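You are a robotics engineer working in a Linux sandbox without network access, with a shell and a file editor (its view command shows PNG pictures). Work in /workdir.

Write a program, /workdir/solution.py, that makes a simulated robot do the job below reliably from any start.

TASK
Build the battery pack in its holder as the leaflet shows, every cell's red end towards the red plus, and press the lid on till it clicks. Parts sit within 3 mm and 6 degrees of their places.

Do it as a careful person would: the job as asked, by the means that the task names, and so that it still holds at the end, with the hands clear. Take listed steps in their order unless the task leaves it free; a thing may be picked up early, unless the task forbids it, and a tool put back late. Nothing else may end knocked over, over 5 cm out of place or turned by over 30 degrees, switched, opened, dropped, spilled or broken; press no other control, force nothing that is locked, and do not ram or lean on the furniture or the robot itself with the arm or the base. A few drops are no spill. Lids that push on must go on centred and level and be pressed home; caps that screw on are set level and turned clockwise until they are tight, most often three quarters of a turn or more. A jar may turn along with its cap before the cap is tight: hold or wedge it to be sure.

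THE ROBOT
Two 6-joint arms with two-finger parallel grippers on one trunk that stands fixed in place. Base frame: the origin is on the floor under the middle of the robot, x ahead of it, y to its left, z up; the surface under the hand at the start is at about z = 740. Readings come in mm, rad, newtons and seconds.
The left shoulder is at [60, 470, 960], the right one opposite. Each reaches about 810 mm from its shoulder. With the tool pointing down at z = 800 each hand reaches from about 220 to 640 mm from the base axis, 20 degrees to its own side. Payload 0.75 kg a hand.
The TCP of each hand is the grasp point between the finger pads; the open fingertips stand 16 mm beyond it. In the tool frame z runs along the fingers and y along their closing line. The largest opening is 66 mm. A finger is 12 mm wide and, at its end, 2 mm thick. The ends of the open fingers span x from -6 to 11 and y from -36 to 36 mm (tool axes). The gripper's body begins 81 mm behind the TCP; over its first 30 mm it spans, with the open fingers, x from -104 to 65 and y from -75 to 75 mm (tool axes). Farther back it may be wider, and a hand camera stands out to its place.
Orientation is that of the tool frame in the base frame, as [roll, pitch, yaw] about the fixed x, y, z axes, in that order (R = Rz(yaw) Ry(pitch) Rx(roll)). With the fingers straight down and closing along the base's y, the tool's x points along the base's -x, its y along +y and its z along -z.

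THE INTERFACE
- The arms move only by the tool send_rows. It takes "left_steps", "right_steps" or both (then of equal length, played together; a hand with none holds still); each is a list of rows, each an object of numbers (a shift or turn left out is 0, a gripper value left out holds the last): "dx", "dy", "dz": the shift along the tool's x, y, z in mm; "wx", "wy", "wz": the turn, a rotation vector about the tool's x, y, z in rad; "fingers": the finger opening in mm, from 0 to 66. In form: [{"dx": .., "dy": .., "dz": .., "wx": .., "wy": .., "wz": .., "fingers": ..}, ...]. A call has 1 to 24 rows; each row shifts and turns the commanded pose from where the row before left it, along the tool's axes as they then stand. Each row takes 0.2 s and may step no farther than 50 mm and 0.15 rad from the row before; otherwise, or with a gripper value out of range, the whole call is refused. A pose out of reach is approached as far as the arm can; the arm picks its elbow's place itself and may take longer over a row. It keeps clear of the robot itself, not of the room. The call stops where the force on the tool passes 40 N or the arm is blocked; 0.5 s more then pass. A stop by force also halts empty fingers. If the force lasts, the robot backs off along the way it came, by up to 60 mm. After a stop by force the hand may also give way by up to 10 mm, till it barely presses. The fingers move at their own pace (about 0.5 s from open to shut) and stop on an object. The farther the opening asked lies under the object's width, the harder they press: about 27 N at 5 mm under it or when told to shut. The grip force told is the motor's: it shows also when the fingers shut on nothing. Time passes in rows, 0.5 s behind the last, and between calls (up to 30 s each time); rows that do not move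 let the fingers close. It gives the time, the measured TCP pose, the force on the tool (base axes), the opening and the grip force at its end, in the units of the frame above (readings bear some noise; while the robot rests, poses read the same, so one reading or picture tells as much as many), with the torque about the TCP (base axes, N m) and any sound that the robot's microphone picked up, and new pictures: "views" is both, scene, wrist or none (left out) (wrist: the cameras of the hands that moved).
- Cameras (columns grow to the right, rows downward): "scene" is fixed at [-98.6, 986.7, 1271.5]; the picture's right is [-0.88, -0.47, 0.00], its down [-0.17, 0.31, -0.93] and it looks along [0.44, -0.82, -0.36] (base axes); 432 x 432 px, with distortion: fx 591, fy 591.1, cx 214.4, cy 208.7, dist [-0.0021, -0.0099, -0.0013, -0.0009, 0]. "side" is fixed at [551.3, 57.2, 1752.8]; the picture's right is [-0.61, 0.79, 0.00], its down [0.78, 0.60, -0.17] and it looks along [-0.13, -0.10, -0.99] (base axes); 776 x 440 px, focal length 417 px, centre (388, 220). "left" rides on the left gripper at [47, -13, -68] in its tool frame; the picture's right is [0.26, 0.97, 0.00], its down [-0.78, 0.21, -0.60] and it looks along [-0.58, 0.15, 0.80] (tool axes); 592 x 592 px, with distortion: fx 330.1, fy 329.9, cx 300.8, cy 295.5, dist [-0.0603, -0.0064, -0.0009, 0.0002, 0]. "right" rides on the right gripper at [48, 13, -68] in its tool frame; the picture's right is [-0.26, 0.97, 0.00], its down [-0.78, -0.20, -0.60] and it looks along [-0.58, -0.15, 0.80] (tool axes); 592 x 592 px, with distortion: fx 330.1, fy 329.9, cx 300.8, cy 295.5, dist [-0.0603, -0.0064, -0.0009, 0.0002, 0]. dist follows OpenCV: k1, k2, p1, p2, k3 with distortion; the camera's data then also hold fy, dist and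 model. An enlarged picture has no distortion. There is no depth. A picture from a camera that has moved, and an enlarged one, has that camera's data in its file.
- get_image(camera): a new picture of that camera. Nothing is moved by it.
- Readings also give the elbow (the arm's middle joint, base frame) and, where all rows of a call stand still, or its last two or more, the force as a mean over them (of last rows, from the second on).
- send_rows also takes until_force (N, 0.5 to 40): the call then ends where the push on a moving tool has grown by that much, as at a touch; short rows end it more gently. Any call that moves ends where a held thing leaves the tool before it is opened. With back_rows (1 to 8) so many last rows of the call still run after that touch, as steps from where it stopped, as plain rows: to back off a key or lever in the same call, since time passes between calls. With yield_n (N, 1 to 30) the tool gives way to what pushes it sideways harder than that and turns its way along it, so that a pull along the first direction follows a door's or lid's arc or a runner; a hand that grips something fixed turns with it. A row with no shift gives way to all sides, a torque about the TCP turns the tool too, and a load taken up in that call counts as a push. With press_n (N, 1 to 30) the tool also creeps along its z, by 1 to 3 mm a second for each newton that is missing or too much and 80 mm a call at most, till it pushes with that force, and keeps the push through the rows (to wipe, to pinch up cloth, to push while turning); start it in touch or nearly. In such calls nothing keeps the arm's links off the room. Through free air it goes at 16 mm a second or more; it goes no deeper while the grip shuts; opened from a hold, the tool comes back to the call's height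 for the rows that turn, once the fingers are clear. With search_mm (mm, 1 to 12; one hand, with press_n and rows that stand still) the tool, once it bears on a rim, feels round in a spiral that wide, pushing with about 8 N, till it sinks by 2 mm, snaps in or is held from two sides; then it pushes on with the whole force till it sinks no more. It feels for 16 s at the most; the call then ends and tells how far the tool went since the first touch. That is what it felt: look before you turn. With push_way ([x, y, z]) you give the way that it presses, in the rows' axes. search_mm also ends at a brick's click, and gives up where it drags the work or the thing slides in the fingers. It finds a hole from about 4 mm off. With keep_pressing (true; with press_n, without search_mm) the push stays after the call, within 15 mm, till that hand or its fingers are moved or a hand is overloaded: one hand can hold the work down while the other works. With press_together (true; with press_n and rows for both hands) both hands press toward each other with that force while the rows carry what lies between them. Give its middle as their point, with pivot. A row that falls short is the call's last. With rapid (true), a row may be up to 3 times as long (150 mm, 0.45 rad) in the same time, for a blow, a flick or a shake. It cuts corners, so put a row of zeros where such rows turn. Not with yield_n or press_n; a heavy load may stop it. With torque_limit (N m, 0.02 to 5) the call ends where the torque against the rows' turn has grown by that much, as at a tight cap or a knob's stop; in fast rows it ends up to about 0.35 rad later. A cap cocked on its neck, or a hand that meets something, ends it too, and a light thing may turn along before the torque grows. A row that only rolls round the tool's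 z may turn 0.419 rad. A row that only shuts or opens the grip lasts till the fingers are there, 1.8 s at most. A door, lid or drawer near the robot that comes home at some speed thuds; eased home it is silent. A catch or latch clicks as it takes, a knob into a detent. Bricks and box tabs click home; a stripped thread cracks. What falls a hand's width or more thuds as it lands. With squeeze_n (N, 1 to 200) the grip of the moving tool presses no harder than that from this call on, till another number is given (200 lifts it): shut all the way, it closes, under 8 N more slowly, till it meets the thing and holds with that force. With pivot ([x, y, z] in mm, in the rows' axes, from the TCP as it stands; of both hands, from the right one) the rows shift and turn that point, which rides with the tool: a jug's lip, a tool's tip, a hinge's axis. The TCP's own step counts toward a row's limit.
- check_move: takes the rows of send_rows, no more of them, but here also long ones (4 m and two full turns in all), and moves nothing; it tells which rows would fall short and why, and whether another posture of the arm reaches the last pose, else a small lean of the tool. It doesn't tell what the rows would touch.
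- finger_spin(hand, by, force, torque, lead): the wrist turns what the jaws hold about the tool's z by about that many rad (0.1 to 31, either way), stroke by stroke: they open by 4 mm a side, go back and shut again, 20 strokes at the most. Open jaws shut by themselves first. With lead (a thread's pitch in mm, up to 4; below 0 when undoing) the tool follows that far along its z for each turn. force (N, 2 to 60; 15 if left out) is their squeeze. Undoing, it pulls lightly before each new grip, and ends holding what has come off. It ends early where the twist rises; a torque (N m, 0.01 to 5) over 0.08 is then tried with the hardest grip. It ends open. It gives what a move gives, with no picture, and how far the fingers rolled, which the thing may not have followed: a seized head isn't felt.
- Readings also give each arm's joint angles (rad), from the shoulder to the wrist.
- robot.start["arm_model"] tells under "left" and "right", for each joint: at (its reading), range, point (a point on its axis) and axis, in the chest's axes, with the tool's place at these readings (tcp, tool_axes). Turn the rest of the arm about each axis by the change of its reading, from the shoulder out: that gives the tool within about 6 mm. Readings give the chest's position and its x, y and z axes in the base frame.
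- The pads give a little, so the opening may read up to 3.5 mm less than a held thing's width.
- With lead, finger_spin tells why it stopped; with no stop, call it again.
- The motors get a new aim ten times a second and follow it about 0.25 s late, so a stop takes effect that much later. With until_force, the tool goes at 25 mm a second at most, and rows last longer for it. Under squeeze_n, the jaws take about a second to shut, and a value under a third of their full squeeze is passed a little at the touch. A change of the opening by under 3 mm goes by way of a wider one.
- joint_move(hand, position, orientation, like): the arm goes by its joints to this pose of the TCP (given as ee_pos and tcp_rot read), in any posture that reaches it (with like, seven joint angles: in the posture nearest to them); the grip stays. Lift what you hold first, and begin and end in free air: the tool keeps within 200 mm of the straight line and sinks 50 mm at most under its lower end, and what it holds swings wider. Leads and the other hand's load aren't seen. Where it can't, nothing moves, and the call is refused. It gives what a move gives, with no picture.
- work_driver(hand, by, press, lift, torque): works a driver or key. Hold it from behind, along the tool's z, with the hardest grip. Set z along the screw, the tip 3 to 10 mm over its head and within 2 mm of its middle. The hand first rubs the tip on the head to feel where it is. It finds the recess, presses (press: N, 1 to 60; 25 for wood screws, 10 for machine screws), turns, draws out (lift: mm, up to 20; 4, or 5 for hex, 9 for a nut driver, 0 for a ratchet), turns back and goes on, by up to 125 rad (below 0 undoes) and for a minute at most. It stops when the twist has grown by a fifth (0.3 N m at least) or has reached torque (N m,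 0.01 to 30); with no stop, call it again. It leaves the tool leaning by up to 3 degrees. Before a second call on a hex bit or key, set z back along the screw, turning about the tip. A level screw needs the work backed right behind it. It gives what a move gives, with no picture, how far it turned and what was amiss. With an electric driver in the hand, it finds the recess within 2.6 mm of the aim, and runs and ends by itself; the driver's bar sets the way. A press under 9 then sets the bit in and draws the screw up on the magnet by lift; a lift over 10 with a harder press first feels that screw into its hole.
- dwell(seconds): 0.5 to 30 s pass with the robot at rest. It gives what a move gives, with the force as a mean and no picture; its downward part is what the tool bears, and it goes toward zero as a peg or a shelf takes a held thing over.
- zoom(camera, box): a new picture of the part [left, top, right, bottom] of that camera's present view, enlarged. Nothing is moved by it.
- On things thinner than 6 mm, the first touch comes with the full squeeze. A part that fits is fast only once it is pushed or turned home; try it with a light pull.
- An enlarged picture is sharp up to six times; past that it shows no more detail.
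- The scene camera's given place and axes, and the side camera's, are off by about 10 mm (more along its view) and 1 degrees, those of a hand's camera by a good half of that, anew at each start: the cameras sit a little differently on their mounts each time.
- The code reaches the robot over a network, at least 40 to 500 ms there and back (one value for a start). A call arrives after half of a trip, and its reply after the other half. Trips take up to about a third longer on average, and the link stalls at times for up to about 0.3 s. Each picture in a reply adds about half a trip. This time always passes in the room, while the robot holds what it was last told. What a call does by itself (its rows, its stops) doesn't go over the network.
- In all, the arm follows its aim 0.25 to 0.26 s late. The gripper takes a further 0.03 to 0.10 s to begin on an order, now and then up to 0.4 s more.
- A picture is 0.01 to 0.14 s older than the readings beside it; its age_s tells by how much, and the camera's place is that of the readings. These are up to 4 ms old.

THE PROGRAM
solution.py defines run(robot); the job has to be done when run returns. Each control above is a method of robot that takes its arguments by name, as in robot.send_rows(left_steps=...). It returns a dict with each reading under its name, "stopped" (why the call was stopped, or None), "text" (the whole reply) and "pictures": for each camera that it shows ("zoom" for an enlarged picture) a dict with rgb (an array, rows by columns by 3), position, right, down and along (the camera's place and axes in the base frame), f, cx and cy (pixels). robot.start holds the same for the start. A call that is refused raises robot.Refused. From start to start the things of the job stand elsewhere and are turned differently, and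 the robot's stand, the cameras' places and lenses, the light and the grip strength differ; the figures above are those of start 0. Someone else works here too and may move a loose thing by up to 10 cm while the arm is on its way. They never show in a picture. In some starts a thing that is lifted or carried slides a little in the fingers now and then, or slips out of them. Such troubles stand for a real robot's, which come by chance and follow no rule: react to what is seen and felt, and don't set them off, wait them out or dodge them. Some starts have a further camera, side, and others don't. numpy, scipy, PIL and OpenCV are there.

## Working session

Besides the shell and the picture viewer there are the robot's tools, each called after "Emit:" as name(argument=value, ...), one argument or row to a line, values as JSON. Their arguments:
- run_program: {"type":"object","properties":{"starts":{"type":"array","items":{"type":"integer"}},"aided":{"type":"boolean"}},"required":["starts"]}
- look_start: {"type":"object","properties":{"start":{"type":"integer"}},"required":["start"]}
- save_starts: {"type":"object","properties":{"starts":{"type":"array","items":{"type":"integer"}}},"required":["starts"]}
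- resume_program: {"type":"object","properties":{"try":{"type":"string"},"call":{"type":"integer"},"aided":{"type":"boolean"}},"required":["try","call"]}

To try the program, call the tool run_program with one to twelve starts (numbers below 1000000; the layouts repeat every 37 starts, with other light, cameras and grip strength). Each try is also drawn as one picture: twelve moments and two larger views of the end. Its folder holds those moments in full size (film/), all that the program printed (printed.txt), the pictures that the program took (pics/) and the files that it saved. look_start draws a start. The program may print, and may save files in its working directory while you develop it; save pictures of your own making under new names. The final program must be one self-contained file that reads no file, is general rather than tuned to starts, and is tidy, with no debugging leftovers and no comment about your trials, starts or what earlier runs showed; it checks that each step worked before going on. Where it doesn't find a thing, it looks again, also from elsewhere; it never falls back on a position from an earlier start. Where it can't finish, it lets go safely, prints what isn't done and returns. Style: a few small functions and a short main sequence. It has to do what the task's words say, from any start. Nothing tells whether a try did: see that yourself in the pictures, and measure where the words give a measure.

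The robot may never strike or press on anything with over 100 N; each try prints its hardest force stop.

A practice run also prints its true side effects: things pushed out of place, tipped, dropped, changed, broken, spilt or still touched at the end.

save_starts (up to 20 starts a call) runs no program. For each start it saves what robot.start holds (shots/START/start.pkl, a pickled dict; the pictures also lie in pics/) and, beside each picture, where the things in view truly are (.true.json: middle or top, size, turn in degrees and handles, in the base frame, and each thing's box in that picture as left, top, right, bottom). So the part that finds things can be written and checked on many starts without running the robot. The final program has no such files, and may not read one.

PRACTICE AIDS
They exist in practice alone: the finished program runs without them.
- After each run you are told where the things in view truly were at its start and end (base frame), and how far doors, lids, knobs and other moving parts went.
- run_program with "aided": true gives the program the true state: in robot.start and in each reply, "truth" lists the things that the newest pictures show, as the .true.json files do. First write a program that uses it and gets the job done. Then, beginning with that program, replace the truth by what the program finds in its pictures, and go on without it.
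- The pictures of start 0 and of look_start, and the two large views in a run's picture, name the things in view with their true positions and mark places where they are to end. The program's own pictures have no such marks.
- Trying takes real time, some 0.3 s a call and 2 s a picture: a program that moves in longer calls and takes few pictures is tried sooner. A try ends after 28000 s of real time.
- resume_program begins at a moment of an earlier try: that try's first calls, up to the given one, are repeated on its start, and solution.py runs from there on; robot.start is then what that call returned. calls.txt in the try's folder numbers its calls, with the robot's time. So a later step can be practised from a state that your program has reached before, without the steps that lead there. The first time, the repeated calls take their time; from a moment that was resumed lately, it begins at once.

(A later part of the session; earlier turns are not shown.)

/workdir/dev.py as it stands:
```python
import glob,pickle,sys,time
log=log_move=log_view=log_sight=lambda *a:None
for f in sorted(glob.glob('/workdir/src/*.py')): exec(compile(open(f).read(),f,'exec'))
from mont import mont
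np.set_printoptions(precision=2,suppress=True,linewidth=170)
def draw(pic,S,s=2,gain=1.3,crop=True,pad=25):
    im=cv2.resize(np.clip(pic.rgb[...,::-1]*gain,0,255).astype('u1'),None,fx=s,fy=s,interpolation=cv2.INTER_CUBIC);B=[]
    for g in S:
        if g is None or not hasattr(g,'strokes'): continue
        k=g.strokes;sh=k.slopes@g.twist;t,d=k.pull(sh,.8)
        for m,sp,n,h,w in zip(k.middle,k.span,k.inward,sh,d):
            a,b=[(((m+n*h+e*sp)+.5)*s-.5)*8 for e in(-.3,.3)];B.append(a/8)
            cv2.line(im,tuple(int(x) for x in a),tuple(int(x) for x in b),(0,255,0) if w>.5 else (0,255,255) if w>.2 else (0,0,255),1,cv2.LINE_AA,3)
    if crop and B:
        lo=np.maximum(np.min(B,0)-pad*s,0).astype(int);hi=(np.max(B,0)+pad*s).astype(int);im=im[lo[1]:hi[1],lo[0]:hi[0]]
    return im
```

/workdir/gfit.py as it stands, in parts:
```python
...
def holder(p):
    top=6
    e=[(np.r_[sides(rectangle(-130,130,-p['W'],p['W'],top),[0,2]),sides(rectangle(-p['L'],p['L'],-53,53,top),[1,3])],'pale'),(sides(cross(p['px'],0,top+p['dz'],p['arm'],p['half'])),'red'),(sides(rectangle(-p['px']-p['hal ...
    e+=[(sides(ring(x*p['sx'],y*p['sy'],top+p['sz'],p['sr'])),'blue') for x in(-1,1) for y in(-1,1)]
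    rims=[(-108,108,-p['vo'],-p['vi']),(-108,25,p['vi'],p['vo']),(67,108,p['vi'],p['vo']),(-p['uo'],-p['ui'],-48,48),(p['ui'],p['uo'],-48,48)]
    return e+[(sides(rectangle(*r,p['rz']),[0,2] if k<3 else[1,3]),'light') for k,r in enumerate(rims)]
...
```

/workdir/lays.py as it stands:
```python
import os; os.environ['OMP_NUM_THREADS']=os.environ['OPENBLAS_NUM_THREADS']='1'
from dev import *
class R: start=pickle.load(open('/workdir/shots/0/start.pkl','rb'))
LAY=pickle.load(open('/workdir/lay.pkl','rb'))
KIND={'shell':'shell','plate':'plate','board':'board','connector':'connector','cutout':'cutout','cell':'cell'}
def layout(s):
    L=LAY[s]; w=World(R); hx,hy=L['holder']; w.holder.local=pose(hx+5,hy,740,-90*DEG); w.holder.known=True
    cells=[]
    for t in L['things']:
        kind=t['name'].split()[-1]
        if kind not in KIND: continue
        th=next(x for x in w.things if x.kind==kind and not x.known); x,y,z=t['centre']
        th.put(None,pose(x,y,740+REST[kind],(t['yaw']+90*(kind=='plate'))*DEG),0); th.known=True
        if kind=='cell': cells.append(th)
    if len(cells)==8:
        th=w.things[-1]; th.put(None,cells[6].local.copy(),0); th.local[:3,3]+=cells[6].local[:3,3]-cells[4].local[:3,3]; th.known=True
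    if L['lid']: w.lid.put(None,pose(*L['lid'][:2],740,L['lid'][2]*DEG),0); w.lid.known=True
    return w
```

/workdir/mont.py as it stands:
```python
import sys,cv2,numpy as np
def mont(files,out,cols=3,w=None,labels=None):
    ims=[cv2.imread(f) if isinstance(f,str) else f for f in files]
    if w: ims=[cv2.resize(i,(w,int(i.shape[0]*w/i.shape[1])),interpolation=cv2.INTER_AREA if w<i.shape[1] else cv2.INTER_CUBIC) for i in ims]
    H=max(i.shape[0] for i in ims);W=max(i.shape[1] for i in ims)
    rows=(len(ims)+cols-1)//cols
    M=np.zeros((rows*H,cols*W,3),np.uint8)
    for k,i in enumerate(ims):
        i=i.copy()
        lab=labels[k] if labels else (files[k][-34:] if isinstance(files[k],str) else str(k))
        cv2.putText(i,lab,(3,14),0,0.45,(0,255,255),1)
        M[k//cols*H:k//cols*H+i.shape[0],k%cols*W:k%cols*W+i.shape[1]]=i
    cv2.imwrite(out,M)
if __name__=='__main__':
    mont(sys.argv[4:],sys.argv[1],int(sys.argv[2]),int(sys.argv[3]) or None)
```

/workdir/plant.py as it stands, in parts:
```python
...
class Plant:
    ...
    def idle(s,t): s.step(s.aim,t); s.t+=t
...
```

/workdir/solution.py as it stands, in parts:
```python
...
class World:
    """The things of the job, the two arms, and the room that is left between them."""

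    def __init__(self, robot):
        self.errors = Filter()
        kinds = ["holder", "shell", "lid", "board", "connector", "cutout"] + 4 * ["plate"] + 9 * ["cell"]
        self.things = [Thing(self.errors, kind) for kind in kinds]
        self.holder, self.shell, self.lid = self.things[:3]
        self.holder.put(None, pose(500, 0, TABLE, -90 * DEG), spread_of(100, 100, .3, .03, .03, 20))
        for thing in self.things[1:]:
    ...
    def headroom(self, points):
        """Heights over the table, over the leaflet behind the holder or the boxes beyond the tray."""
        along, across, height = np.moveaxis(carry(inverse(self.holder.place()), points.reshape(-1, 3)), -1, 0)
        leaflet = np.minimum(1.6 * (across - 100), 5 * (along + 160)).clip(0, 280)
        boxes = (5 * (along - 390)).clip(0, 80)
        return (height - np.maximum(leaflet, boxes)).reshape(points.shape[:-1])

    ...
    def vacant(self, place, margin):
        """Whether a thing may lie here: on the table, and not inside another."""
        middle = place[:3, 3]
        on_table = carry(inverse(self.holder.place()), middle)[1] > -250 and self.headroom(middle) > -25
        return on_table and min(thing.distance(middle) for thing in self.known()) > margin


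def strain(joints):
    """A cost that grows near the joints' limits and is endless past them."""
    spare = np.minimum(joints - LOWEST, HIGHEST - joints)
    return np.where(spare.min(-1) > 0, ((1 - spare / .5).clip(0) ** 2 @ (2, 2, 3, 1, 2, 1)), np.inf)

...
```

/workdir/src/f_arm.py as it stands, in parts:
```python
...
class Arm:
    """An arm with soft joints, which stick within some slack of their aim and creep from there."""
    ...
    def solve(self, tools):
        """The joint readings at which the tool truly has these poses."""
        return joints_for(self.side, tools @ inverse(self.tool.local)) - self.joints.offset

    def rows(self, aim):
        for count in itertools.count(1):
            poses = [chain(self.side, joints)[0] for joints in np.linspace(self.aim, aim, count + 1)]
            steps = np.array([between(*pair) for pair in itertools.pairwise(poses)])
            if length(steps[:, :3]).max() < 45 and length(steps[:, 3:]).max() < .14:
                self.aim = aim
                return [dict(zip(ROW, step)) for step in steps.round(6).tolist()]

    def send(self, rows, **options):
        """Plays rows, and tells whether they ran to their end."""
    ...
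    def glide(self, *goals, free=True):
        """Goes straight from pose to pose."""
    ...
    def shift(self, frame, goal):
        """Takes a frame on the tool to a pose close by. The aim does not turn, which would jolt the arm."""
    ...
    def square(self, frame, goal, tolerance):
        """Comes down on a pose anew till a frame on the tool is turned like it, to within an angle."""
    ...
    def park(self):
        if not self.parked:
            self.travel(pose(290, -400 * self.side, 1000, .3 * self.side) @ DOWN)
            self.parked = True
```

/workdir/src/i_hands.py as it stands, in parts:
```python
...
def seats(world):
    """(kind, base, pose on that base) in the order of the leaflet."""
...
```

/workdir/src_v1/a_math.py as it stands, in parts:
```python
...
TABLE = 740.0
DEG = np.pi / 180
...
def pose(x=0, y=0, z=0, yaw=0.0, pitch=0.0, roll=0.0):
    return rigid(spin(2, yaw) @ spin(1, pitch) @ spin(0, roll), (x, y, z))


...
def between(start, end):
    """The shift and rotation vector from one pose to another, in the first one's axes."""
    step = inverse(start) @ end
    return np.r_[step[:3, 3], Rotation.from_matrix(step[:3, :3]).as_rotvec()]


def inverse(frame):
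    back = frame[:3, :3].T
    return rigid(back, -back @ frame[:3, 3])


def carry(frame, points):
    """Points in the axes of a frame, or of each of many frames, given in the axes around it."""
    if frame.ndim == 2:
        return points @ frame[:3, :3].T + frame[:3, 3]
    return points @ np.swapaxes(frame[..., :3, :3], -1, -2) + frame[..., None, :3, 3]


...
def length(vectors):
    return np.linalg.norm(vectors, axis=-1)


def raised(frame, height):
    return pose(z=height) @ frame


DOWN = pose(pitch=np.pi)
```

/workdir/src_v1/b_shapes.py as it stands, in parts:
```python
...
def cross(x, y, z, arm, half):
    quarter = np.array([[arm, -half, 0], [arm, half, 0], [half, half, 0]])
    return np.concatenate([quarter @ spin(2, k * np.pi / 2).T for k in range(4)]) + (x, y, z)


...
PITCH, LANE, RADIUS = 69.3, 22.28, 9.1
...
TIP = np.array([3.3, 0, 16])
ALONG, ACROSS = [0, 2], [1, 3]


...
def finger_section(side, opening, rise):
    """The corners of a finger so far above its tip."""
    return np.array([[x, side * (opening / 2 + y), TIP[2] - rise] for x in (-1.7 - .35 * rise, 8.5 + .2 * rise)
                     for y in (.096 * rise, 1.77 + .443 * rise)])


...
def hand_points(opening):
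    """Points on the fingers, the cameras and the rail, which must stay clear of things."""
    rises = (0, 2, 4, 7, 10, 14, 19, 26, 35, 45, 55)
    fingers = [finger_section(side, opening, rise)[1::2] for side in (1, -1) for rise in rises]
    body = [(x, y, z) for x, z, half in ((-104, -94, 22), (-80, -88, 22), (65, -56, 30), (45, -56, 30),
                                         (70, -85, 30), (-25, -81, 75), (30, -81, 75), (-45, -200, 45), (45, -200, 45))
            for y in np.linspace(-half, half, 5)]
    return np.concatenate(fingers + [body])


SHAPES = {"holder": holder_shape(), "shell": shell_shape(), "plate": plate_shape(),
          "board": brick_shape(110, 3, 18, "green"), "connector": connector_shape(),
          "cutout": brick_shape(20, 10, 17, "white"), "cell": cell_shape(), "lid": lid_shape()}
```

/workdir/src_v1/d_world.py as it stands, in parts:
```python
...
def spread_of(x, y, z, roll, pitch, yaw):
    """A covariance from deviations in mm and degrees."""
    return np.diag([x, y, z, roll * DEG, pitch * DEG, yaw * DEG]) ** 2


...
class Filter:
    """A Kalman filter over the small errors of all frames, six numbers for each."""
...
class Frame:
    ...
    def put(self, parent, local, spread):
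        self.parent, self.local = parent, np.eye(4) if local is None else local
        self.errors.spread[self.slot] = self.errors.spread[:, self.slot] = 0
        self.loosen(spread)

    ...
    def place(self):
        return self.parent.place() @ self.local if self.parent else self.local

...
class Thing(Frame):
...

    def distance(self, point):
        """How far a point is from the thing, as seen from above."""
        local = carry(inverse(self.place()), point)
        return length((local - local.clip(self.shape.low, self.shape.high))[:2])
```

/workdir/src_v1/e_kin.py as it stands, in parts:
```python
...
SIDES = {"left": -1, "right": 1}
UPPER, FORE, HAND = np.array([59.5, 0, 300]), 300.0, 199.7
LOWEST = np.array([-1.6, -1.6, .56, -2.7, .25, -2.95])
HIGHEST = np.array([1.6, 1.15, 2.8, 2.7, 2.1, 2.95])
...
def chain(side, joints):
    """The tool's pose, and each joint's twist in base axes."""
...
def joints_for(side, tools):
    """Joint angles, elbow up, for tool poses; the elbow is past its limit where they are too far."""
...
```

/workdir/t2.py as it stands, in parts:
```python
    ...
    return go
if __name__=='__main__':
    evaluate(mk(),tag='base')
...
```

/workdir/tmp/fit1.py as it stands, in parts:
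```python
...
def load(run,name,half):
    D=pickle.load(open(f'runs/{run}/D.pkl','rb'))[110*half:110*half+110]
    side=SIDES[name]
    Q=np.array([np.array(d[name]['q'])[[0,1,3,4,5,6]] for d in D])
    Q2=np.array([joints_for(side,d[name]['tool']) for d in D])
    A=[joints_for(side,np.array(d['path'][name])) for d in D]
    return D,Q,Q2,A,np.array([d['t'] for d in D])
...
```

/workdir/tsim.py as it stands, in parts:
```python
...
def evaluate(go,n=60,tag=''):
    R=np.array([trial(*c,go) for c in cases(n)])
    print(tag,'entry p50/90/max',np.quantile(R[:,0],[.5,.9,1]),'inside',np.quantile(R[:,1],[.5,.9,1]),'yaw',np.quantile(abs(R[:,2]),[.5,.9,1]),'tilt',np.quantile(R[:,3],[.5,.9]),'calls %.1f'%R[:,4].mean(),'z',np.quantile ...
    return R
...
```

View /workdir/tmp/m.png

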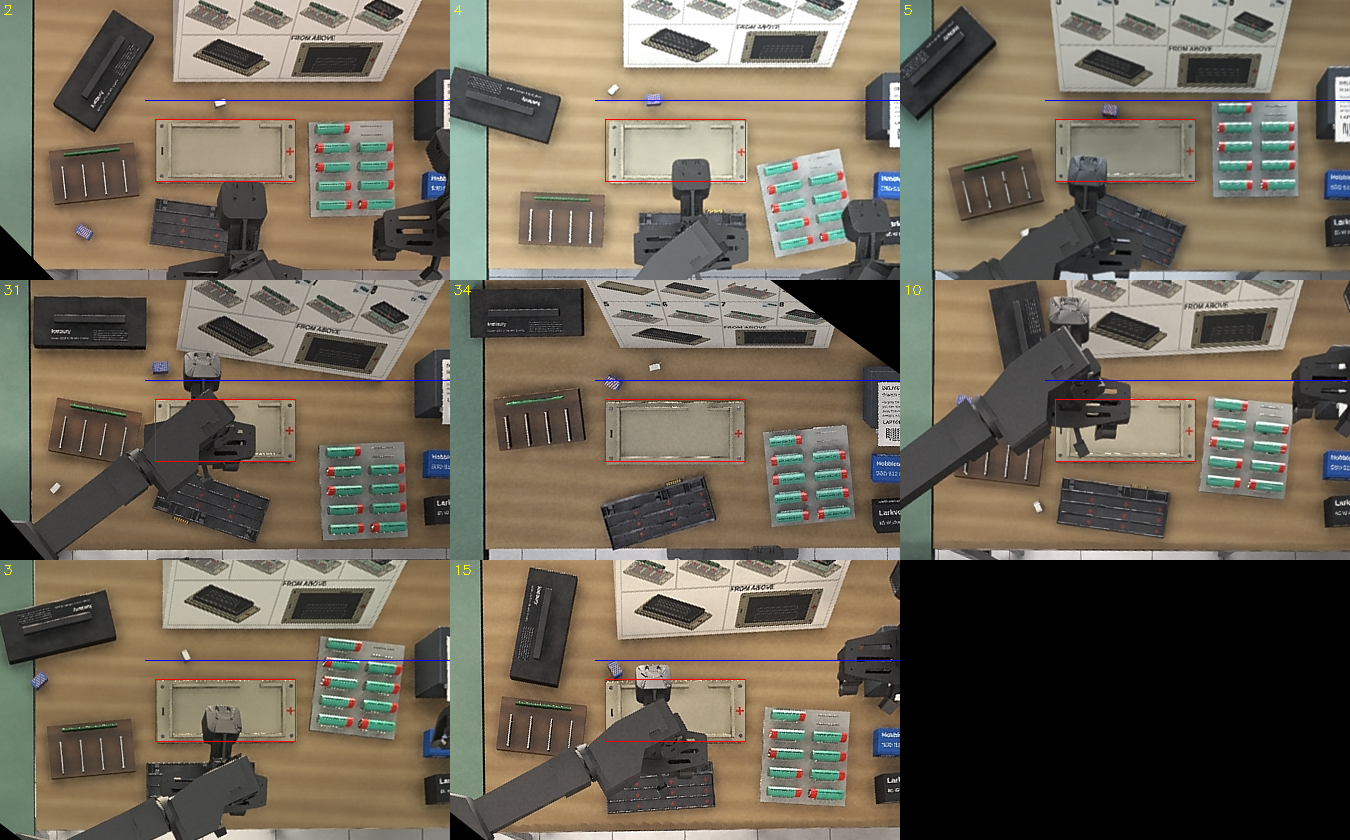

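```bash
cd /workdir; grep -h -B3 -A1 TEXT runs/018_*/log.txt | grep -v "see \|NOT" | cut -c1-330 | head -40; grep -h "PLAN" runs/018_*/log.txt | grep -v "stop False" | cut -c1-220
```

```text
[391]  S r t697 miss -1 -9 9 1 -7 -4 | lag -10 -14 -23 -9 21 -1 | F [ 8.  1. 14.] step 1 3 7 2 -10 -2 [ 1.03 -0.2   3.46]
[392]  S r t698 miss -2 3 1 1 -3 2 | lag -12 -12 -24 -8 19 2 | F [ 8.  3. 13.] step 1 4 5 3 -10 -3 [ 0.63 -0.75 -1.62]
[392] down -0.19 [ 0.75  0.59 -0.28  0.36  1.1  -0.57]
[394] TEXT ['stopped in row 4 (right hand): the held thing left the tool; the commanded pose is now the measured one']
[394] stopped stopped in row 4 (right hand): the held thing left the tool; the commanded pose is now the measured one
--
[312]  S l t578 miss 2 -2 -8 -1 5 0 | lag 5 -22 -14 -15 9 11 | F [ 3. -9. 13.] step -2 0 15 0 -20 0 [ 0.44 -2.7   1.97]
[312] above [-2.07  1.78  1.97  0.19  0.9   0.17]
[313]  S l t579 miss 1 -7 2 -2 -9 1 | lag 6 -28 -12 -15 0 12 | F [  4. -11.  13.] step -2 0 14 0 -14 0 [ 0.59 -2.54  3.46]
[314] TEXT ["left hand out of reach, approached as far as the arm can: row 1 (row 1: the arm would meet the robot's body; short by 4.0 mm and 0.0 rad)"]
[314]  S l t580 miss 1 -1 -12 0 11 1 | lag 7 -29 -24 -14 13 11 | F [  3. -10.  12.] step -1 1 12 0 -11 0 [ 0.69 -2.44  3.46]
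--
[321]  S l t586 miss 0 -4 -5 -3 -6 3 | lag 6 -19 -29 -11 16 4 | F [  6. -16.   8.] step -1 0 16 0 -10 0 [ 1.73 -4.02  1.82]
[321] above [-3.91  1.97  1.82  0.68  1.14 -0.06]
[322]  S l t587 miss -3 -7 -3 2 -1 18 | lag 3 -22 -31 -8 17 19 | F [  8. -17.   8.] step 0 0 17 -1 -11 0 [ 2.28 -1.96  3.38]
[323] TEXT ["left hand out of reach, approached as far as the arm can: row 1 (row 1: the arm would meet the robot's body; short by 6.0 mm and 0.0 rad)"]
[323]  S l t588 miss -3 -1 -13 7 11 -8 | lag -6 -22 -44 -1 28 4 | F [  6. -16.  10.] step 3 0 14 -4 -13 6 [ 2.27 -1.98  3.38]
--
[330]  S l t595 miss 0 -3 0 -1 -1 3 | lag -3 -22 -40 -3 38 -12 | F [ 2. -9. 15.] step 0 2 4 -1 -5 0 [ 0.42 -1.    1.85]
[330] above [-0.97  0.5   1.85  0.13  0.83 -0.98]
[331]  S l t596 miss -1 -5 -4 4 7 -3 | lag -3 -26 -44 1 45 -17 | F [ 1. -8. 14.] step 0 4 5 -2 -9 0 [ 0.51 -1.02  3.36]
[332] TEXT ["left hand out of reach, approached as far as the arm can: row 1 (row 1: the arm would meet the robot's body; short by 3.0 mm and 0.0 rad)"]
[332]  S l t597 miss 0 -4 -5 0 8 1 | lag -3 -30 -49 1 53 -16 | F [ 2. -9. 14.] step 0 4 6 -2 -9 3 [ 0.51 -1.03  3.37]
--
[339]  S l t603 miss -1 -1 -6 0 3 -1 | lag -9 -29 -45 3 52 -19 | F [ 5. -8. 12.] step 1 0 11 -4 -16 7 [ 1.25 -1.83  1.74]
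[340]  S l t604 miss -1 -1 -5 2 1 -1 | lag -11 -28 -51 5 52 -20 | F [  8. -13.  12.] step 1 0 9 -2 -7 3 [ 1.33 -2.    1.79]
[340] above [-2.3   0.68  1.79  0.82  0.67  0.4 ]
[341] TEXT ["left hand out of reach, approached as far as the arm can: row 1 (row 1: the arm would meet the robot's body; short by 5.0 mm and 0.0 rad)"]
[341]  S l t605 miss -1 -1 -12 1 12 -2 | lag -11 -30 -62 6 64 -22 | F [  8. -13.  12.] step 1 0 14 -3 -15 5 [ 1.43 -1.93  3.32]
[342] TEXT ["left hand out of reach, approached as far as the arm can: row 1 (row 1: the arm would meet the robot's body; short by 4.0 mm and 0.0 rad)"]
[342]  S l t606 miss -2 -1 -11 6 11 -7 | lag -13 -31 -73 12 75 -29 | F [  8. -13.  11.] step 1 1 12 -3 -12 5 [ 1.52 -1.94  3.33]
[216] PLAN plate 5.73 left at (456.3 312.3 755.0 | 0.0 -0.0 1.5) grip (7.1 0.0 18.3 | 0.0 14.0 0.0) stop (335.7 0.0 749.0 | 0.0 0.0 100.0)
[320] PLAN connector 7.54 left at (360.9 236.1 748.9 | -0.1 -0.0 -124.6) grip (-7.1 0.0 18.3 | 0.0 14.0 180.0) stop (335.9 25.0 749.0 | 0.0 0.0 -80.0)
[397] PLAN cutout 6.91 left at (386.7 329.9 748.5 | -0.0 -0.0 -137.0) grip (-7.1 0.0 18.3 | 0.0 14.0 180.0) stop (336.1 0.0 748.5 | 0.0 0.0 -80.0)
[182] PLAN plate 5.36 left at (378.8 245.1 755.0 | -0.0 0.0 -8.1) grip (7.1 0.0 18.3 | 0.0 14.0 0.0) stop (280.8 -25.0 749.0 | 0.0 0.0 140.0)
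[284] PLAN plate 15.36 left at (373.2 205.5 755.0 | -0.0 0.0 -8.0) grip (7.1 0.0 18.3 | 0.0 14.0 0.0) stop (280.8 -25.0 749.0 | 0.0 0.0 140.0)
[148] PLAN plate 8.88 left at (543.2 197.7 755.0 | -0.0 -0.0 -5.7) grip (-7.1 0.0 18.3 | 0.0 14.0 180.0) stop (380.1 0.0 749.0 | 0.0 0.0 0.0)
[242] PLAN plate 7.08 left at (547.6 237.3 755.0 | 0.0 -0.0 -5.8) grip (-7.1 0.0 18.3 | 0.0 14.0 180.0) stop (380.2 25.0 749.0 | 0.0 0.0 20.0)
[339] PLAN plate 17.3 left at (551.7 277.6 755.0 | 0.0 -0.0 -5.7) grip (3.3 0.0 18.3 | 0.0 -0.0 0.0) stop (380.2 25.0 749.0 | 0.0 0.0 80.0)
[206] PLAN plate 6.28 left at (442.6 249.5 755.0 | 0.0 -0.0 -170.2) grip (5.2 0.0 18.4 | 0.0 7.0 0.0) stop (330.6 25.0 749.0 | 0.0 0.0 80.0)
```

```bash
cd /workdir; grep -l "robot's body" runs/018_*/log.txt; grep -h "view\|put " runs/018_start11/log.txt | tail -8 | cut -c1-200; tail -50 runs/018_start11/log.txt | grep -i "trouble\|error" ; grep -h -A12 "PLAN plate 15.36" runs/018_*/log.txt | cut -c1-160;  grep -h "view" runs/018_start11/log.txt | awk -F'[][]' '$2>290 && $2<330'
```

```text
runs/018_start11/log.txt
[681] view right tool (465.7 -321.5 907.6 | -179.9 -15.5 -160.3) open 65.9
[683] view right tool (355.1 -320.3 913.7 | -179.9 -14.6 -160.2) open 65.9
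[685] view right tool (542.8 -353.5 907.2 | -179.7 -15.6 139.9) open 65.9
[687] view right tool (321.0 15.1 900.8 | 165.0 -14.2 -176.4) open 65.9
[689] view right tool (490.9 4.1 890.0 | 163.3 -28.5 107.9) open 65.9
[691] view right tool (305.3 -224.0 914.2 | 179.1 -14.6 120.6) open 65.9
    raise Trouble(f"a {kind} could not be put in")
<run_path>.Trouble: a plate could not be put in
    raise Trouble(f"a {kind} could not be put in")
<run_path>.Trouble: a plate could not be put in
[284] PLAN plate 15.36 left at (373.2 205.5 755.0 | -0.0 0.0 -8.0) grip (7.1 0.0 18.3 | 0.0 14.0 0.0) stop (280.8 -25.0 749.0 | 0.0 0.0 140.0)
[285]  F r t544 miss 0 -28 15 6 -2 -4 | lag 5 11 -8 2 -4 6 | F [9. 5. 1.] step -355 -420 102 -293 342 -1549 
[286]  F l t547 miss 5 9 -9 -1 1 4 | lag -4 -13 2 7 9 -10 | F [-9.  8.  4.] step 344 976 -535 128 -202 438 
[288] view left tool (381.4 201.9 807.0 | 179.9 -13.9 171.9) open 65.9
[288]   see plate 0.98/28 way 9.0 (373.9 205.9 755.5 | -0.0 -0.0 -8.0) [ 0.59  0.48  0.4   0.   -0.03  0.02]
[290]  F l t551 miss 10 1 0 -8 -4 10 | lag 7 -19 -4 1 4 3 | F [ 2. -1.  4.] step -10 39 19 8 -55 -18 
[290] square [-3.06  2.54  9.02  0.4   0.37 -0.19]
[291]  S l t552 miss -1 -1 3 -1 -1 -1 | lag 6 -20 -1 1 3 1 | F [ 2. -1.  4.] step -6 7 3 0 -9 -6 [-0.47  0.8  -0.  ]
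[292]  S l t553 miss 0 1 -4 3 0 0 | lag 0 -19 10 3 -2 -5 | F [-10.   8.   3.] step 0 19 -11 1 0 0 [ 0.96 -0.89 -1.57]
[293]  S l t554 miss 0 1 -1 2 0 -5 | lag 1 -9 -5 5 4 -7 | F [ 4. -3.  3.] step 0 0 5 0 -4 0 [-0.04 -0.35 -1.31]
[294] grasp plate 2.0 (6.7 0.0 16.7 | 0.0 14.2 0.0) was (6.7 -0.6 16.7 | 0.2 14.2 -0.4)
[295]  F l t556 miss -1 0 -6 -3 4 0 | lag 0 25 5 11 0 -11 | F [ 0. -1. -8.] step 0 -30 -2 -2 31 3 
[296]  F l t558 miss 0 2 -6 -5 0 1 | lag 0 27 5 9 -5 -10 | F [ 0. -0. -8.] step 0 -40 -7 -2 46 6 
[297] view left tool (384.0 203.5 808.1 | 179.7 -13.8 171.5) open 2.0
[300] view left tool (276.6 -19.8 787.2 | -179.4 -14.1 -40.4) open 2.0
[302] view left tool (274.7 -18.4 770.5 | -179.4 -13.5 -40.4) open 2.0
[309] view left tool (278.8 -22.0 774.2 | -180.0 -13.9 -39.6) open 2.0
[317] view left tool (278.8 -23.9 777.2 | 179.7 -14.2 -39.7) open 2.0
[326] view left tool (280.4 -26.5 779.8 | 179.9 -14.6 -40.3) open 2.0
```

```bash
cd /workdir; cat > t5.py <<'E'
import os; os.environ['OMP_NUM_THREADS']=os.environ['OPENBLAS_NUM_THREADS']='1'
from tsim import *
from multiprocessing import Pool
def mk(h0=11,step=3,hov=1.8,tol=.6,extra=3,plunge=4,ytol=.4/55,mode='model',ppen=None):
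    def go(arm,part,goal,P):
        arm.glide(raised(goal,h0)@inverse(part.local)); P.idle(1.5)
        arm.square(part,raised(goal,h0),ytol)
        k=0
        while True:
            m=between(goal,part.place())
            if m[2]<hov+1.2:
                if length(m[:2])<tol or k==extra: break
                k+=1
            arm.shift(part,raised(goal,max(hov,m[2]-step)))
        pen=TUNE['pen']
        if ppen: TUNE['pen']=ppen
        if mode=='model': arm.shift(part,raised(goal,-plunge))
        if mode=='keep': arm.shift(part,raised(part.place(),-plunge-m[2]))
        if mode=='plain': arm.send(arm.rows(joints_for(arm.side,raised(chain(arm.side,arm.aim)[0],-round(plunge+m[2])))))
        if mode=='two':
            arm.shift(part,raised(goal,-1)); arm.shift(part,raised(part.place(),-plunge+1))
        TUNE['pen']=pen
    return go
base=dict(TUNE,wt=50,pen=.09)
V=[dict(),dict(ppen=.25),dict(mode='keep'),dict(mode='plain'),dict(mode='two'),dict(mode='two',hov=2.2),dict(plunge=7),dict(mode='two',h0=8)]
def f(v):
    TUNE.update(base); evaluate(mk(**v),120,tag=str(v).ljust(30))
Pool(2).map(f,V,1)
E
time python -u t5.py
python - <<'E'
import pickle,glob
from dev import *
R=[]
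for f in glob.glob('runs/01[89]*/moves.pkl'):
    h=open(f,'rb')
    while True:
        try: R.append(pickle.load(h))
        except EOFError: break
T=[];Lg=[]
for r in R:
    if 'M' not in r or '018_start11' in str(r): continue
    tool,J=chain(SIDES[r['arm']],r['read']); F=np.array(r['F']); M=1000*np.array(r['M'])+np.cross(tool[:3,3],F)
    T.append(J.T@np.r_[F,M]/1000); Lg.append(r['read']-r['aim']*SAG)
T=np.array(T);Lg=np.array(Lg)
for i in range(6):
    ok=abs(Lg[:,i])<.04; a=np.polyfit(Lg[ok,i],T[ok,i],1); print(i,a,np.corrcoef(Lg[ok,i],T[ok,i])[0,1],T[ok,i].std()/Lg[ok,i].std())
E
```

```text
{}                             entry p50/90/max [0.4  0.84 1.59] inside [0.46 1.11 1.91] yaw [0.15 0.45 0.61] tilt [0.32 0.67] calls 6.9 z [-7.05 -3.95 -2.71]
{'ppen': 0.25}                 entry p50/90/max [0.42 0.72 1.36] inside [0.46 0.93 1.87] yaw [0.19 0.44 0.69] tilt [0.35 0.75] calls 6.9 z [-6.54 -3.9  -1.32]
{'mode': 'keep'}               entry p50/90/max [0.46 0.78 1.46] inside [0.53 0.93 1.83] yaw [0.18 0.46 0.64] tilt [0.35 0.69] calls 6.9 z [-5.89 -3.93 -2.27]
{'mode': 'plain'}              entry p50/90/max [0.57 1.21 2.28] inside [0.6  1.34 1.84] yaw [0.19 0.49 0.69] tilt [0.36 0.79] calls 6.9 z [-5.3  -3.93  2.89]
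{'mode': 'two'}                entry p50/90/max [0.41 0.73 1.4 ] inside [0.6  1.13 1.93] yaw [0.18 0.45 0.63] tilt [0.33 0.69] calls 7.9 z [-7.11 -4.05 -2.59]
{'mode': 'two', 'hov': 2.2}    entry p50/90/max [0.43 0.82 1.62] inside [0.6  1.15 2.38] yaw [0.16 0.45 0.68] tilt [0.32 0.7 ] calls 7.7 z [-7.11 -3.96 -2.81]
{'plunge': 7}                  entry p50/90/max [0.42 0.84 1.87] inside [0.51 1.1  1.92] yaw [0.17 0.46 0.61] tilt [0.34 0.68] calls 6.9 z [-8.73 -6.91 -5.15]
{'mode': 'two', 'h0': 8}       entry p50/90/max [0.36 0.76 2.07] inside [0.55 1.13 2.18] yaw [0.17 0.35 0.61] tilt [0.38 0.68] calls 7.0 z [-5.7  -4.09 -1.28]
0 [55.36  0.11] 0.3646894035696167 151.8102556679986
1 [58.25 -0.09] 0.44996337455717517 129.4500009261972
2 [193.91   0.21] 0.6104704616638501 317.6413741293018
3 [ 4.57 -0.05] 0.15353970099519557 29.774402376418596
4 [24.24 -0.15] 0.08496824557560743 285.28263397886303
5 [ 0.01 -0.01] 0.0013314176667994226 4.670965024968888
real	0m42.383s
user	1m13.596s
sys	0m1.520s
```

```bash
cd /workdir; cp -r src src_v2; cat > src/f_world.py <<'E'

# ---------------------------------------------------------------- the table

class World:
    """The things of the job, the two arms, and the room that is left between them."""

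    def __init__(self, robot):
        self.errors = Filter()
        kinds = ["holder", "shell", "lid", "board", "connector", "cutout"] + 4 * ["plate"] + 9 * ["cell"]
        self.things = [Thing(self.errors, kind) for kind in kinds]
        self.holder, self.shell, self.lid = self.things[:3]
        self.holder.put(None, pose(500, 0, TABLE, -90 * DEG), spread_of(100, 100, .3, .03, .03, 20))
        for thing in self.things[1:]:
            thing.local = self.holder.local @ pose(yaw=90 * DEG * (thing.kind == "plate"))
        self.arms = [Arm(self, robot, name) for name in SIDES]
        self.stands, self.bare = [], []

    def known(self):
        return [thing for thing in self.things if thing.known]

    def use(self, arm):
        for other in self.arms:
            if other is not arm:
                other.park()
        return arm

    def headroom(self, points):
        """Heights over the table, over the leaflet behind the holder or the boxes beyond the tray.

        The leaflet is taken to stand close, but behind any spot where the table was seen to be bare.
        """
        back = inverse(self.holder.place())
        along, across, height = np.moveaxis(carry(back, points.reshape(-1, 3)), -1, 0)
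        front = 100
        for spot in carry(back, np.reshape(self.bare, (-1, 3))):
            front = np.maximum(front, min(spot[1], 135) + 30 - .2 * abs(along - spot[0]))
        leaflet = np.minimum(1.6 * (across - front), 8 * (along + 160)).clip(0, 280)
        boxes = (5 * (along - 390)).clip(0, 80)
        return (height - np.maximum(leaflet, boxes)).reshape(points.shape[:-1])

    def clearance(self, points, ignored):
        """How far points are from the known things, up to some 12 mm."""
        gaps = np.full(points.shape[:-1], 12.0)
        low = points[..., 2] < TABLE + 60
        points, least = points[low], gaps[low]
        for thing in self.known():
            if thing not in ignored:
                local = carry(inverse(thing.place()), points)
                near = ((local > thing.shape.low - 12) & (local < thing.shape.high + 12)).all(-1)
                for faces in thing.shape.faces if near.any() else []:
                    least[near] = np.minimum(least[near], (local[near] @ faces[:, :3].T + faces[:, 3]).max(1))
        gaps[low] = least
        return gaps

    def vacant(self, place, margin):
        """Whether a thing may lie here: on the table, and not inside another."""
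        middle = place[:3, 3]
        on_table = carry(inverse(self.holder.place()), middle)[1] > -250 and self.headroom(middle) > -60
        return on_table and min(thing.distance(middle) for thing in self.known()) > margin
E
cat > src/h_plan.py <<'E'

# ---------------------------------------------------------------- planning

class Grips:
    """The ways to hold a kind of part, as tool poses in its axes with a cost for each.

    The fingers close across a width about the line y = middle and reach down
    to a height, up to a shift along the part. The hand may lean by the pitch of
    a grip, and may roll about a pivot height: the part then turns with the pads.
    """

    def __init__(self, kind, width, low, shift, roll, pivot, middle=0.0):
        self.width, self.middle, poses, costs = width, middle, [], []
        for face, pitch, share in itertools.product((0, np.pi), np.arange(-49, 57, 7) * DEG, np.linspace(-1, 1, 5)):
            tool = pose(share * shift, 0, low + 5.1 * abs(np.sin(pitch)), pitch=pitch) @ DOWN @ pose(*-TIP)
            end = carry(inverse(tool), SHAPES[kind].high * (-1, 0, 1))
            unseen = end[0] > 47 + .05 * (end[2] + 68) or end[0] < 14
            poses.append(pose(y=middle, yaw=face) @ tool)
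            costs.append((pitch / DEG - 10) ** 2 / 800 + share ** 2 + unseen)
        self.poses, self.costs = np.array(poses), np.array(costs)
        shares = np.array([0, -.5, .5, -1, 1])
        rises = width / 2 * abs(np.sin(shares * roll * DEG)) * (kind != "cell")
        self.rolls = np.array([pose(0, middle, pivot + rise, roll=share * roll * DEG) @ pose(0, -middle, -pivot)
                               for share, rise in zip(shares, rises)])
        self.roll_costs = 3 * shares ** 2


GRIPS = {"shell": Grips("shell", 24.5, 4.5, 20, 8, 8, -LANE / 2), "lid": Grips("lid", 13.8, 19, 50, 12, 22),
         "plate": Grips("plate", 2, 2.3, 18, 6, -5), "board": Grips("board", 3, 1.3, 42, 8, -5),
         "connector": Grips("connector", 18, 2.3, 6, 20, -6), "cutout": Grips("cutout", 10, 2.3, 2, 20, -6),
         "cell": Grips("cell", 18.2, -5, 16, 16, 0)}
RELAY = 5.0


def endings(kind):
    """The poses about its seat in which a part may be let go, and a cost for each."""
    rolls = list(zip(GRIPS[kind].rolls, GRIPS[kind].roll_costs))[:1 if kind in ("shell", "lid") else None]
    turns = (0, np.pi) if kind in ("connector", "cutout") else (0,)
    drops = (5.5, 7.5, 9.5) if kind == "cell" else (0,)
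    ways = [(pose(z=drop, yaw=turn) @ roll, cost + .4 * (drop - drops[0]))
            for roll, cost in rolls for turn in turns for drop in drops]
    return tuple(np.array(column) for column in zip(*ways))


def ease(arm, places, grips, opening, ignored):
    """The cost of holding a part at each of some places with each of some grips."""
    tools = places[:, None] @ grips
    costs = arm.strain(tools) + .2 * arm.strain(raised(tools, 35))
    reached = costs < np.inf
    points = carry(tools[reached], hand_points(opening))
    things, table = arm.world.clearance(points, ignored), arm.world.headroom(points)
    fingers = np.minimum(things, table)[:, :FINGER_POINTS]
    body = np.minimum(things - 8, table - 18)[:, FINGER_POINTS:] / 2
    gaps = np.minimum(fingers.min(1), body.min(1))
    costs[reached] += np.where(gaps > -3, 3 * (1 - gaps).clip(0) ** 2, np.inf)
    return costs


def stopovers(world, kind):
    """Poses in front of the holder where a part can be put down, and a cost for each."""
    shape, front = SHAPES[kind], world.holder.place()[0, 3]
    places = np.array([pose(front - back, y, TABLE - shape.low[2], yaw * DEG) for back in (110, 135, 160)
                       for y in range(-75, 76, 25) for yaw in range(0, 360, 20)])
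    line = carry(places, np.linspace((shape.low[0], 0, 0), (shape.high[0], 0, 0), 7))
    gaps = [other.distance(line) for other in world.known()]
    gaps += [length((line - stand)[..., :2]) - 45 for stand in world.stands] + [250 - (front - line[..., 0])]
    room = np.min(gaps, (0, 2)) - shape.high[1]
    return places, ((28 - room) / 8).clip(0) ** 2


def plan(world, loose, seat, relay):
    """The best (cost, part, arm, grip, direct) to bring one of some like parts to a seat.

    Also gives, for each stopover, the cost of going on from there.
    """
    kind = loose[0].kind
    grips, ways = GRIPS[kind], []
    stops, crowding = stopovers(world, kind)
    ends, end_costs = endings(kind)
    setting = {arm: (ease(arm, seat @ ends, grips.poses, grips.width + 3, loose).T + end_costs).min(1)
               for arm in world.arms}
    resting = {arm: ease(arm, stops, grips.poses, grips.width + 10, loose) + grips.costs for arm in world.arms}
    onward = crowding + np.min([resting[arm] + setting[arm] for arm in world.arms], (0, 2))
    for arm, thing in itertools.product(world.arms, loose):
        taking = ease(arm, thing.place() @ grips.rolls, grips.poses, grips.width + 8, [thing]).T + grips.roll_costs
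        by_table = relay + (resting[arm].T + onward).min(1)
        for direct, rest in ((True, setting[arm] + grips.costs), (False, by_table)):
            total = taking + rest[:, None]
            grip, roll = np.unravel_index(total.argmin(), total.shape)
            ways.append((total.min(), thing, arm, grips.rolls[roll] @ grips.poses[grip], direct))
    return *min(ways, key=lambda way: way[0]), (stops, onward)
E
python - <<'E'
import re
p='/workdir/src/d_world.py'; s=open(p).read()
s=s.replace('''    def distance(self, point):
        """How far a point is from the thing, as seen from above."""
        local = carry(inverse(self.place()), point)
        return length((local - local.clip(self.shape.low, self.shape.high))[:2])''','''    def distance(self, points):
        """How far points are from the thing, as seen from above."""
        local = carry(inverse(self.place()), points)
        return length((local - local.clip(self.shape.low, self.shape.high))[..., :2])''')
open(p,'w').write(s)
p='/workdir/src/b_shapes.py'; s=open(p).read()
s=s.replace('''    rises = (0, 2, 4, 7, 10, 14, 19, 26, 35, 45, 55)
    fingers = [finger_section(side, opening, rise)[1::2] for side in (1, -1) for rise in rises]
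''','''    fingers = [finger_section(side, opening, rise)[1::2] for side in (1, -1) for rise in RISES]
''').replace('''ALONG, ACROSS = [0, 2], [1, 3]
''','''RISES = (0, 2, 4, 7, 10, 14, 19, 26, 35, 45, 55)
FINGER_POINTS = 4 * len(RISES)
ALONG, ACROSS = [0, 2], [1, 3]
''')
open(p,'w').write(s)
p='/workdir/src/f_arm.py'; s=open(p).read()
s=s.replace('''    def rows(self, aim):''','''    def strain(self, tools):
        """A cost that grows near the joints' limits and near the trunk, and is endless past them."""
        joints = self.solve(tools)
        trunk = length(carry(tools, BULK)[..., :2]).min(-1, keepdims=True) - TRUNK
        spare = np.concatenate([np.minimum(joints - LOWEST, HIGHEST - joints), trunk / 60], -1)
        return np.where(spare.min(-1) > 0, (1 - spare / .5).clip(0) ** 2 @ (2, 2, 3, 1, 2, 1, 4), np.inf)

    def rows(self, aim):''').replace('''ROW = (''','''BULK = np.array([[-104, 0, -94], [70, 0, -85], [0, 75, -90], [0, -75, -90], [0, 0, -HAND]])
TRUNK = 200
ROW = (''')
open(p,'w').write(s)
E
cat > tp2.py <<'E'
from lays import *
from multiprocessing import Pool
def f(s):
    w=layout(s); out=[]; w.bare=[t.place()[:3,3] for t in w.things if t.kind in('connector','cutout')]
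    for kind,base,local in seats(w):
        loose=[t for t in w.known() if t.kind==kind and not t.seated]
        if not loose: out.append(kind[:2]+'?'); continue
        if kind=='cell' and len(loose) not in(9,7,6,3,1) and len(sys.argv)<2: thing=loose[0]
        else:
            cost,thing,arm,grip,direct,_=plan(w,loose,base.place()@local,RELAY)
            out.append('%s%.0f%s%s'%(kind[:2] if kind not in('plate','cell') else '',cost,arm.name[0],'' if direct else '*'))
        thing.put(base,local,0); thing.seated=True
    return '%d (%d,%d) '%(s,*w.holder.place()[:2,3])+' '.join(out)
if __name__=='__main__':
    for l in Pool(2).imap(f,[int(a) for a in sys.argv[1:]] or range(37)): print(l,flush=True)
E
sed -i 's/th.local\[:3,3\]+=.*; th.known=True/th.local[:3,3]+=(cells[6].local[:3,3]-cells[0].local[:3,3])\/3; th.known=True/' lays.py
python - <<'E'
import pickle,numpy as np
L=pickle.load(open('/workdir/lay.pkl','rb'))
for s in (1,3,11): print([t['centre'][:2] for t in L[s]['things'] if 'cell' in t['name']])
E
time python tp2.py 1 14
```

```text
[[514.0, -187.0], [511.0, -271.0], [552.0, -188.0], [549.0, -272.0], [590.0, -190.0], [587.0, -274.0], [628.0, -191.0], [625.0, -275.0]]
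[[482.0, -322.0], [472.0, -406.0], [520.0, -327.0], [510.0, -410.0], [557.0, -331.0], [547.0, -415.0], [595.0, -336.0], [585.0, -419.0]]
[[427.0, -283.0], [435.0, -367.0], [465.0, -280.0], [473.0, -363.0], [503.0, -276.0], [511.0, -360.0], [541.0, -273.0], [548.0, -357.0]]
1 (559,44) sh107r* 1l 2l 5l 8l* bo5l co10l cu12l* 9r* 11r* 6r 8r* 10r* 11r* 9r* 12r* infl liinfl
14 (558,91) sh3l 1l 1l 4l 9l bo4l co7l cu17l 7l 9r* 12r 8r* 9r* 10r* 8r* 9r* 11r* li5l
real	1m8.106s
user	1m53.587s
sys	0m8.999s
```

```bash
cd /workdir; python - <<'E'
p='/workdir/src/h_plan.py'; s=open(p).read()
s=s.replace('''def stopovers(world, kind):
    """Poses in front of the holder where a part can be put down, and a cost for each."""
    shape, front = SHAPES[kind], world.holder.place()[0, 3]''','''def stopovers(world, loose):
    """Poses in front of the holder where one of some like parts can be put down, and a cost for each."""
    shape, front = loose[0].shape, world.holder.place()[0, 3]''').replace("for other in world.known()]\n    gaps +=","for other in world.known() if [other] != loose]\n    gaps +=").replace("stopovers(world, kind)","stopovers(world, loose)")
open(p,'w').write(s)
E
sed -i "s/if t.kind in('connector','cutout')/if t.kind in('connector','cutout','cell')/" tp2.py; (python tp2.py > tmp/tp2.txt 2>&1 &) ; sleep 1; echo started
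```

```text
started
```

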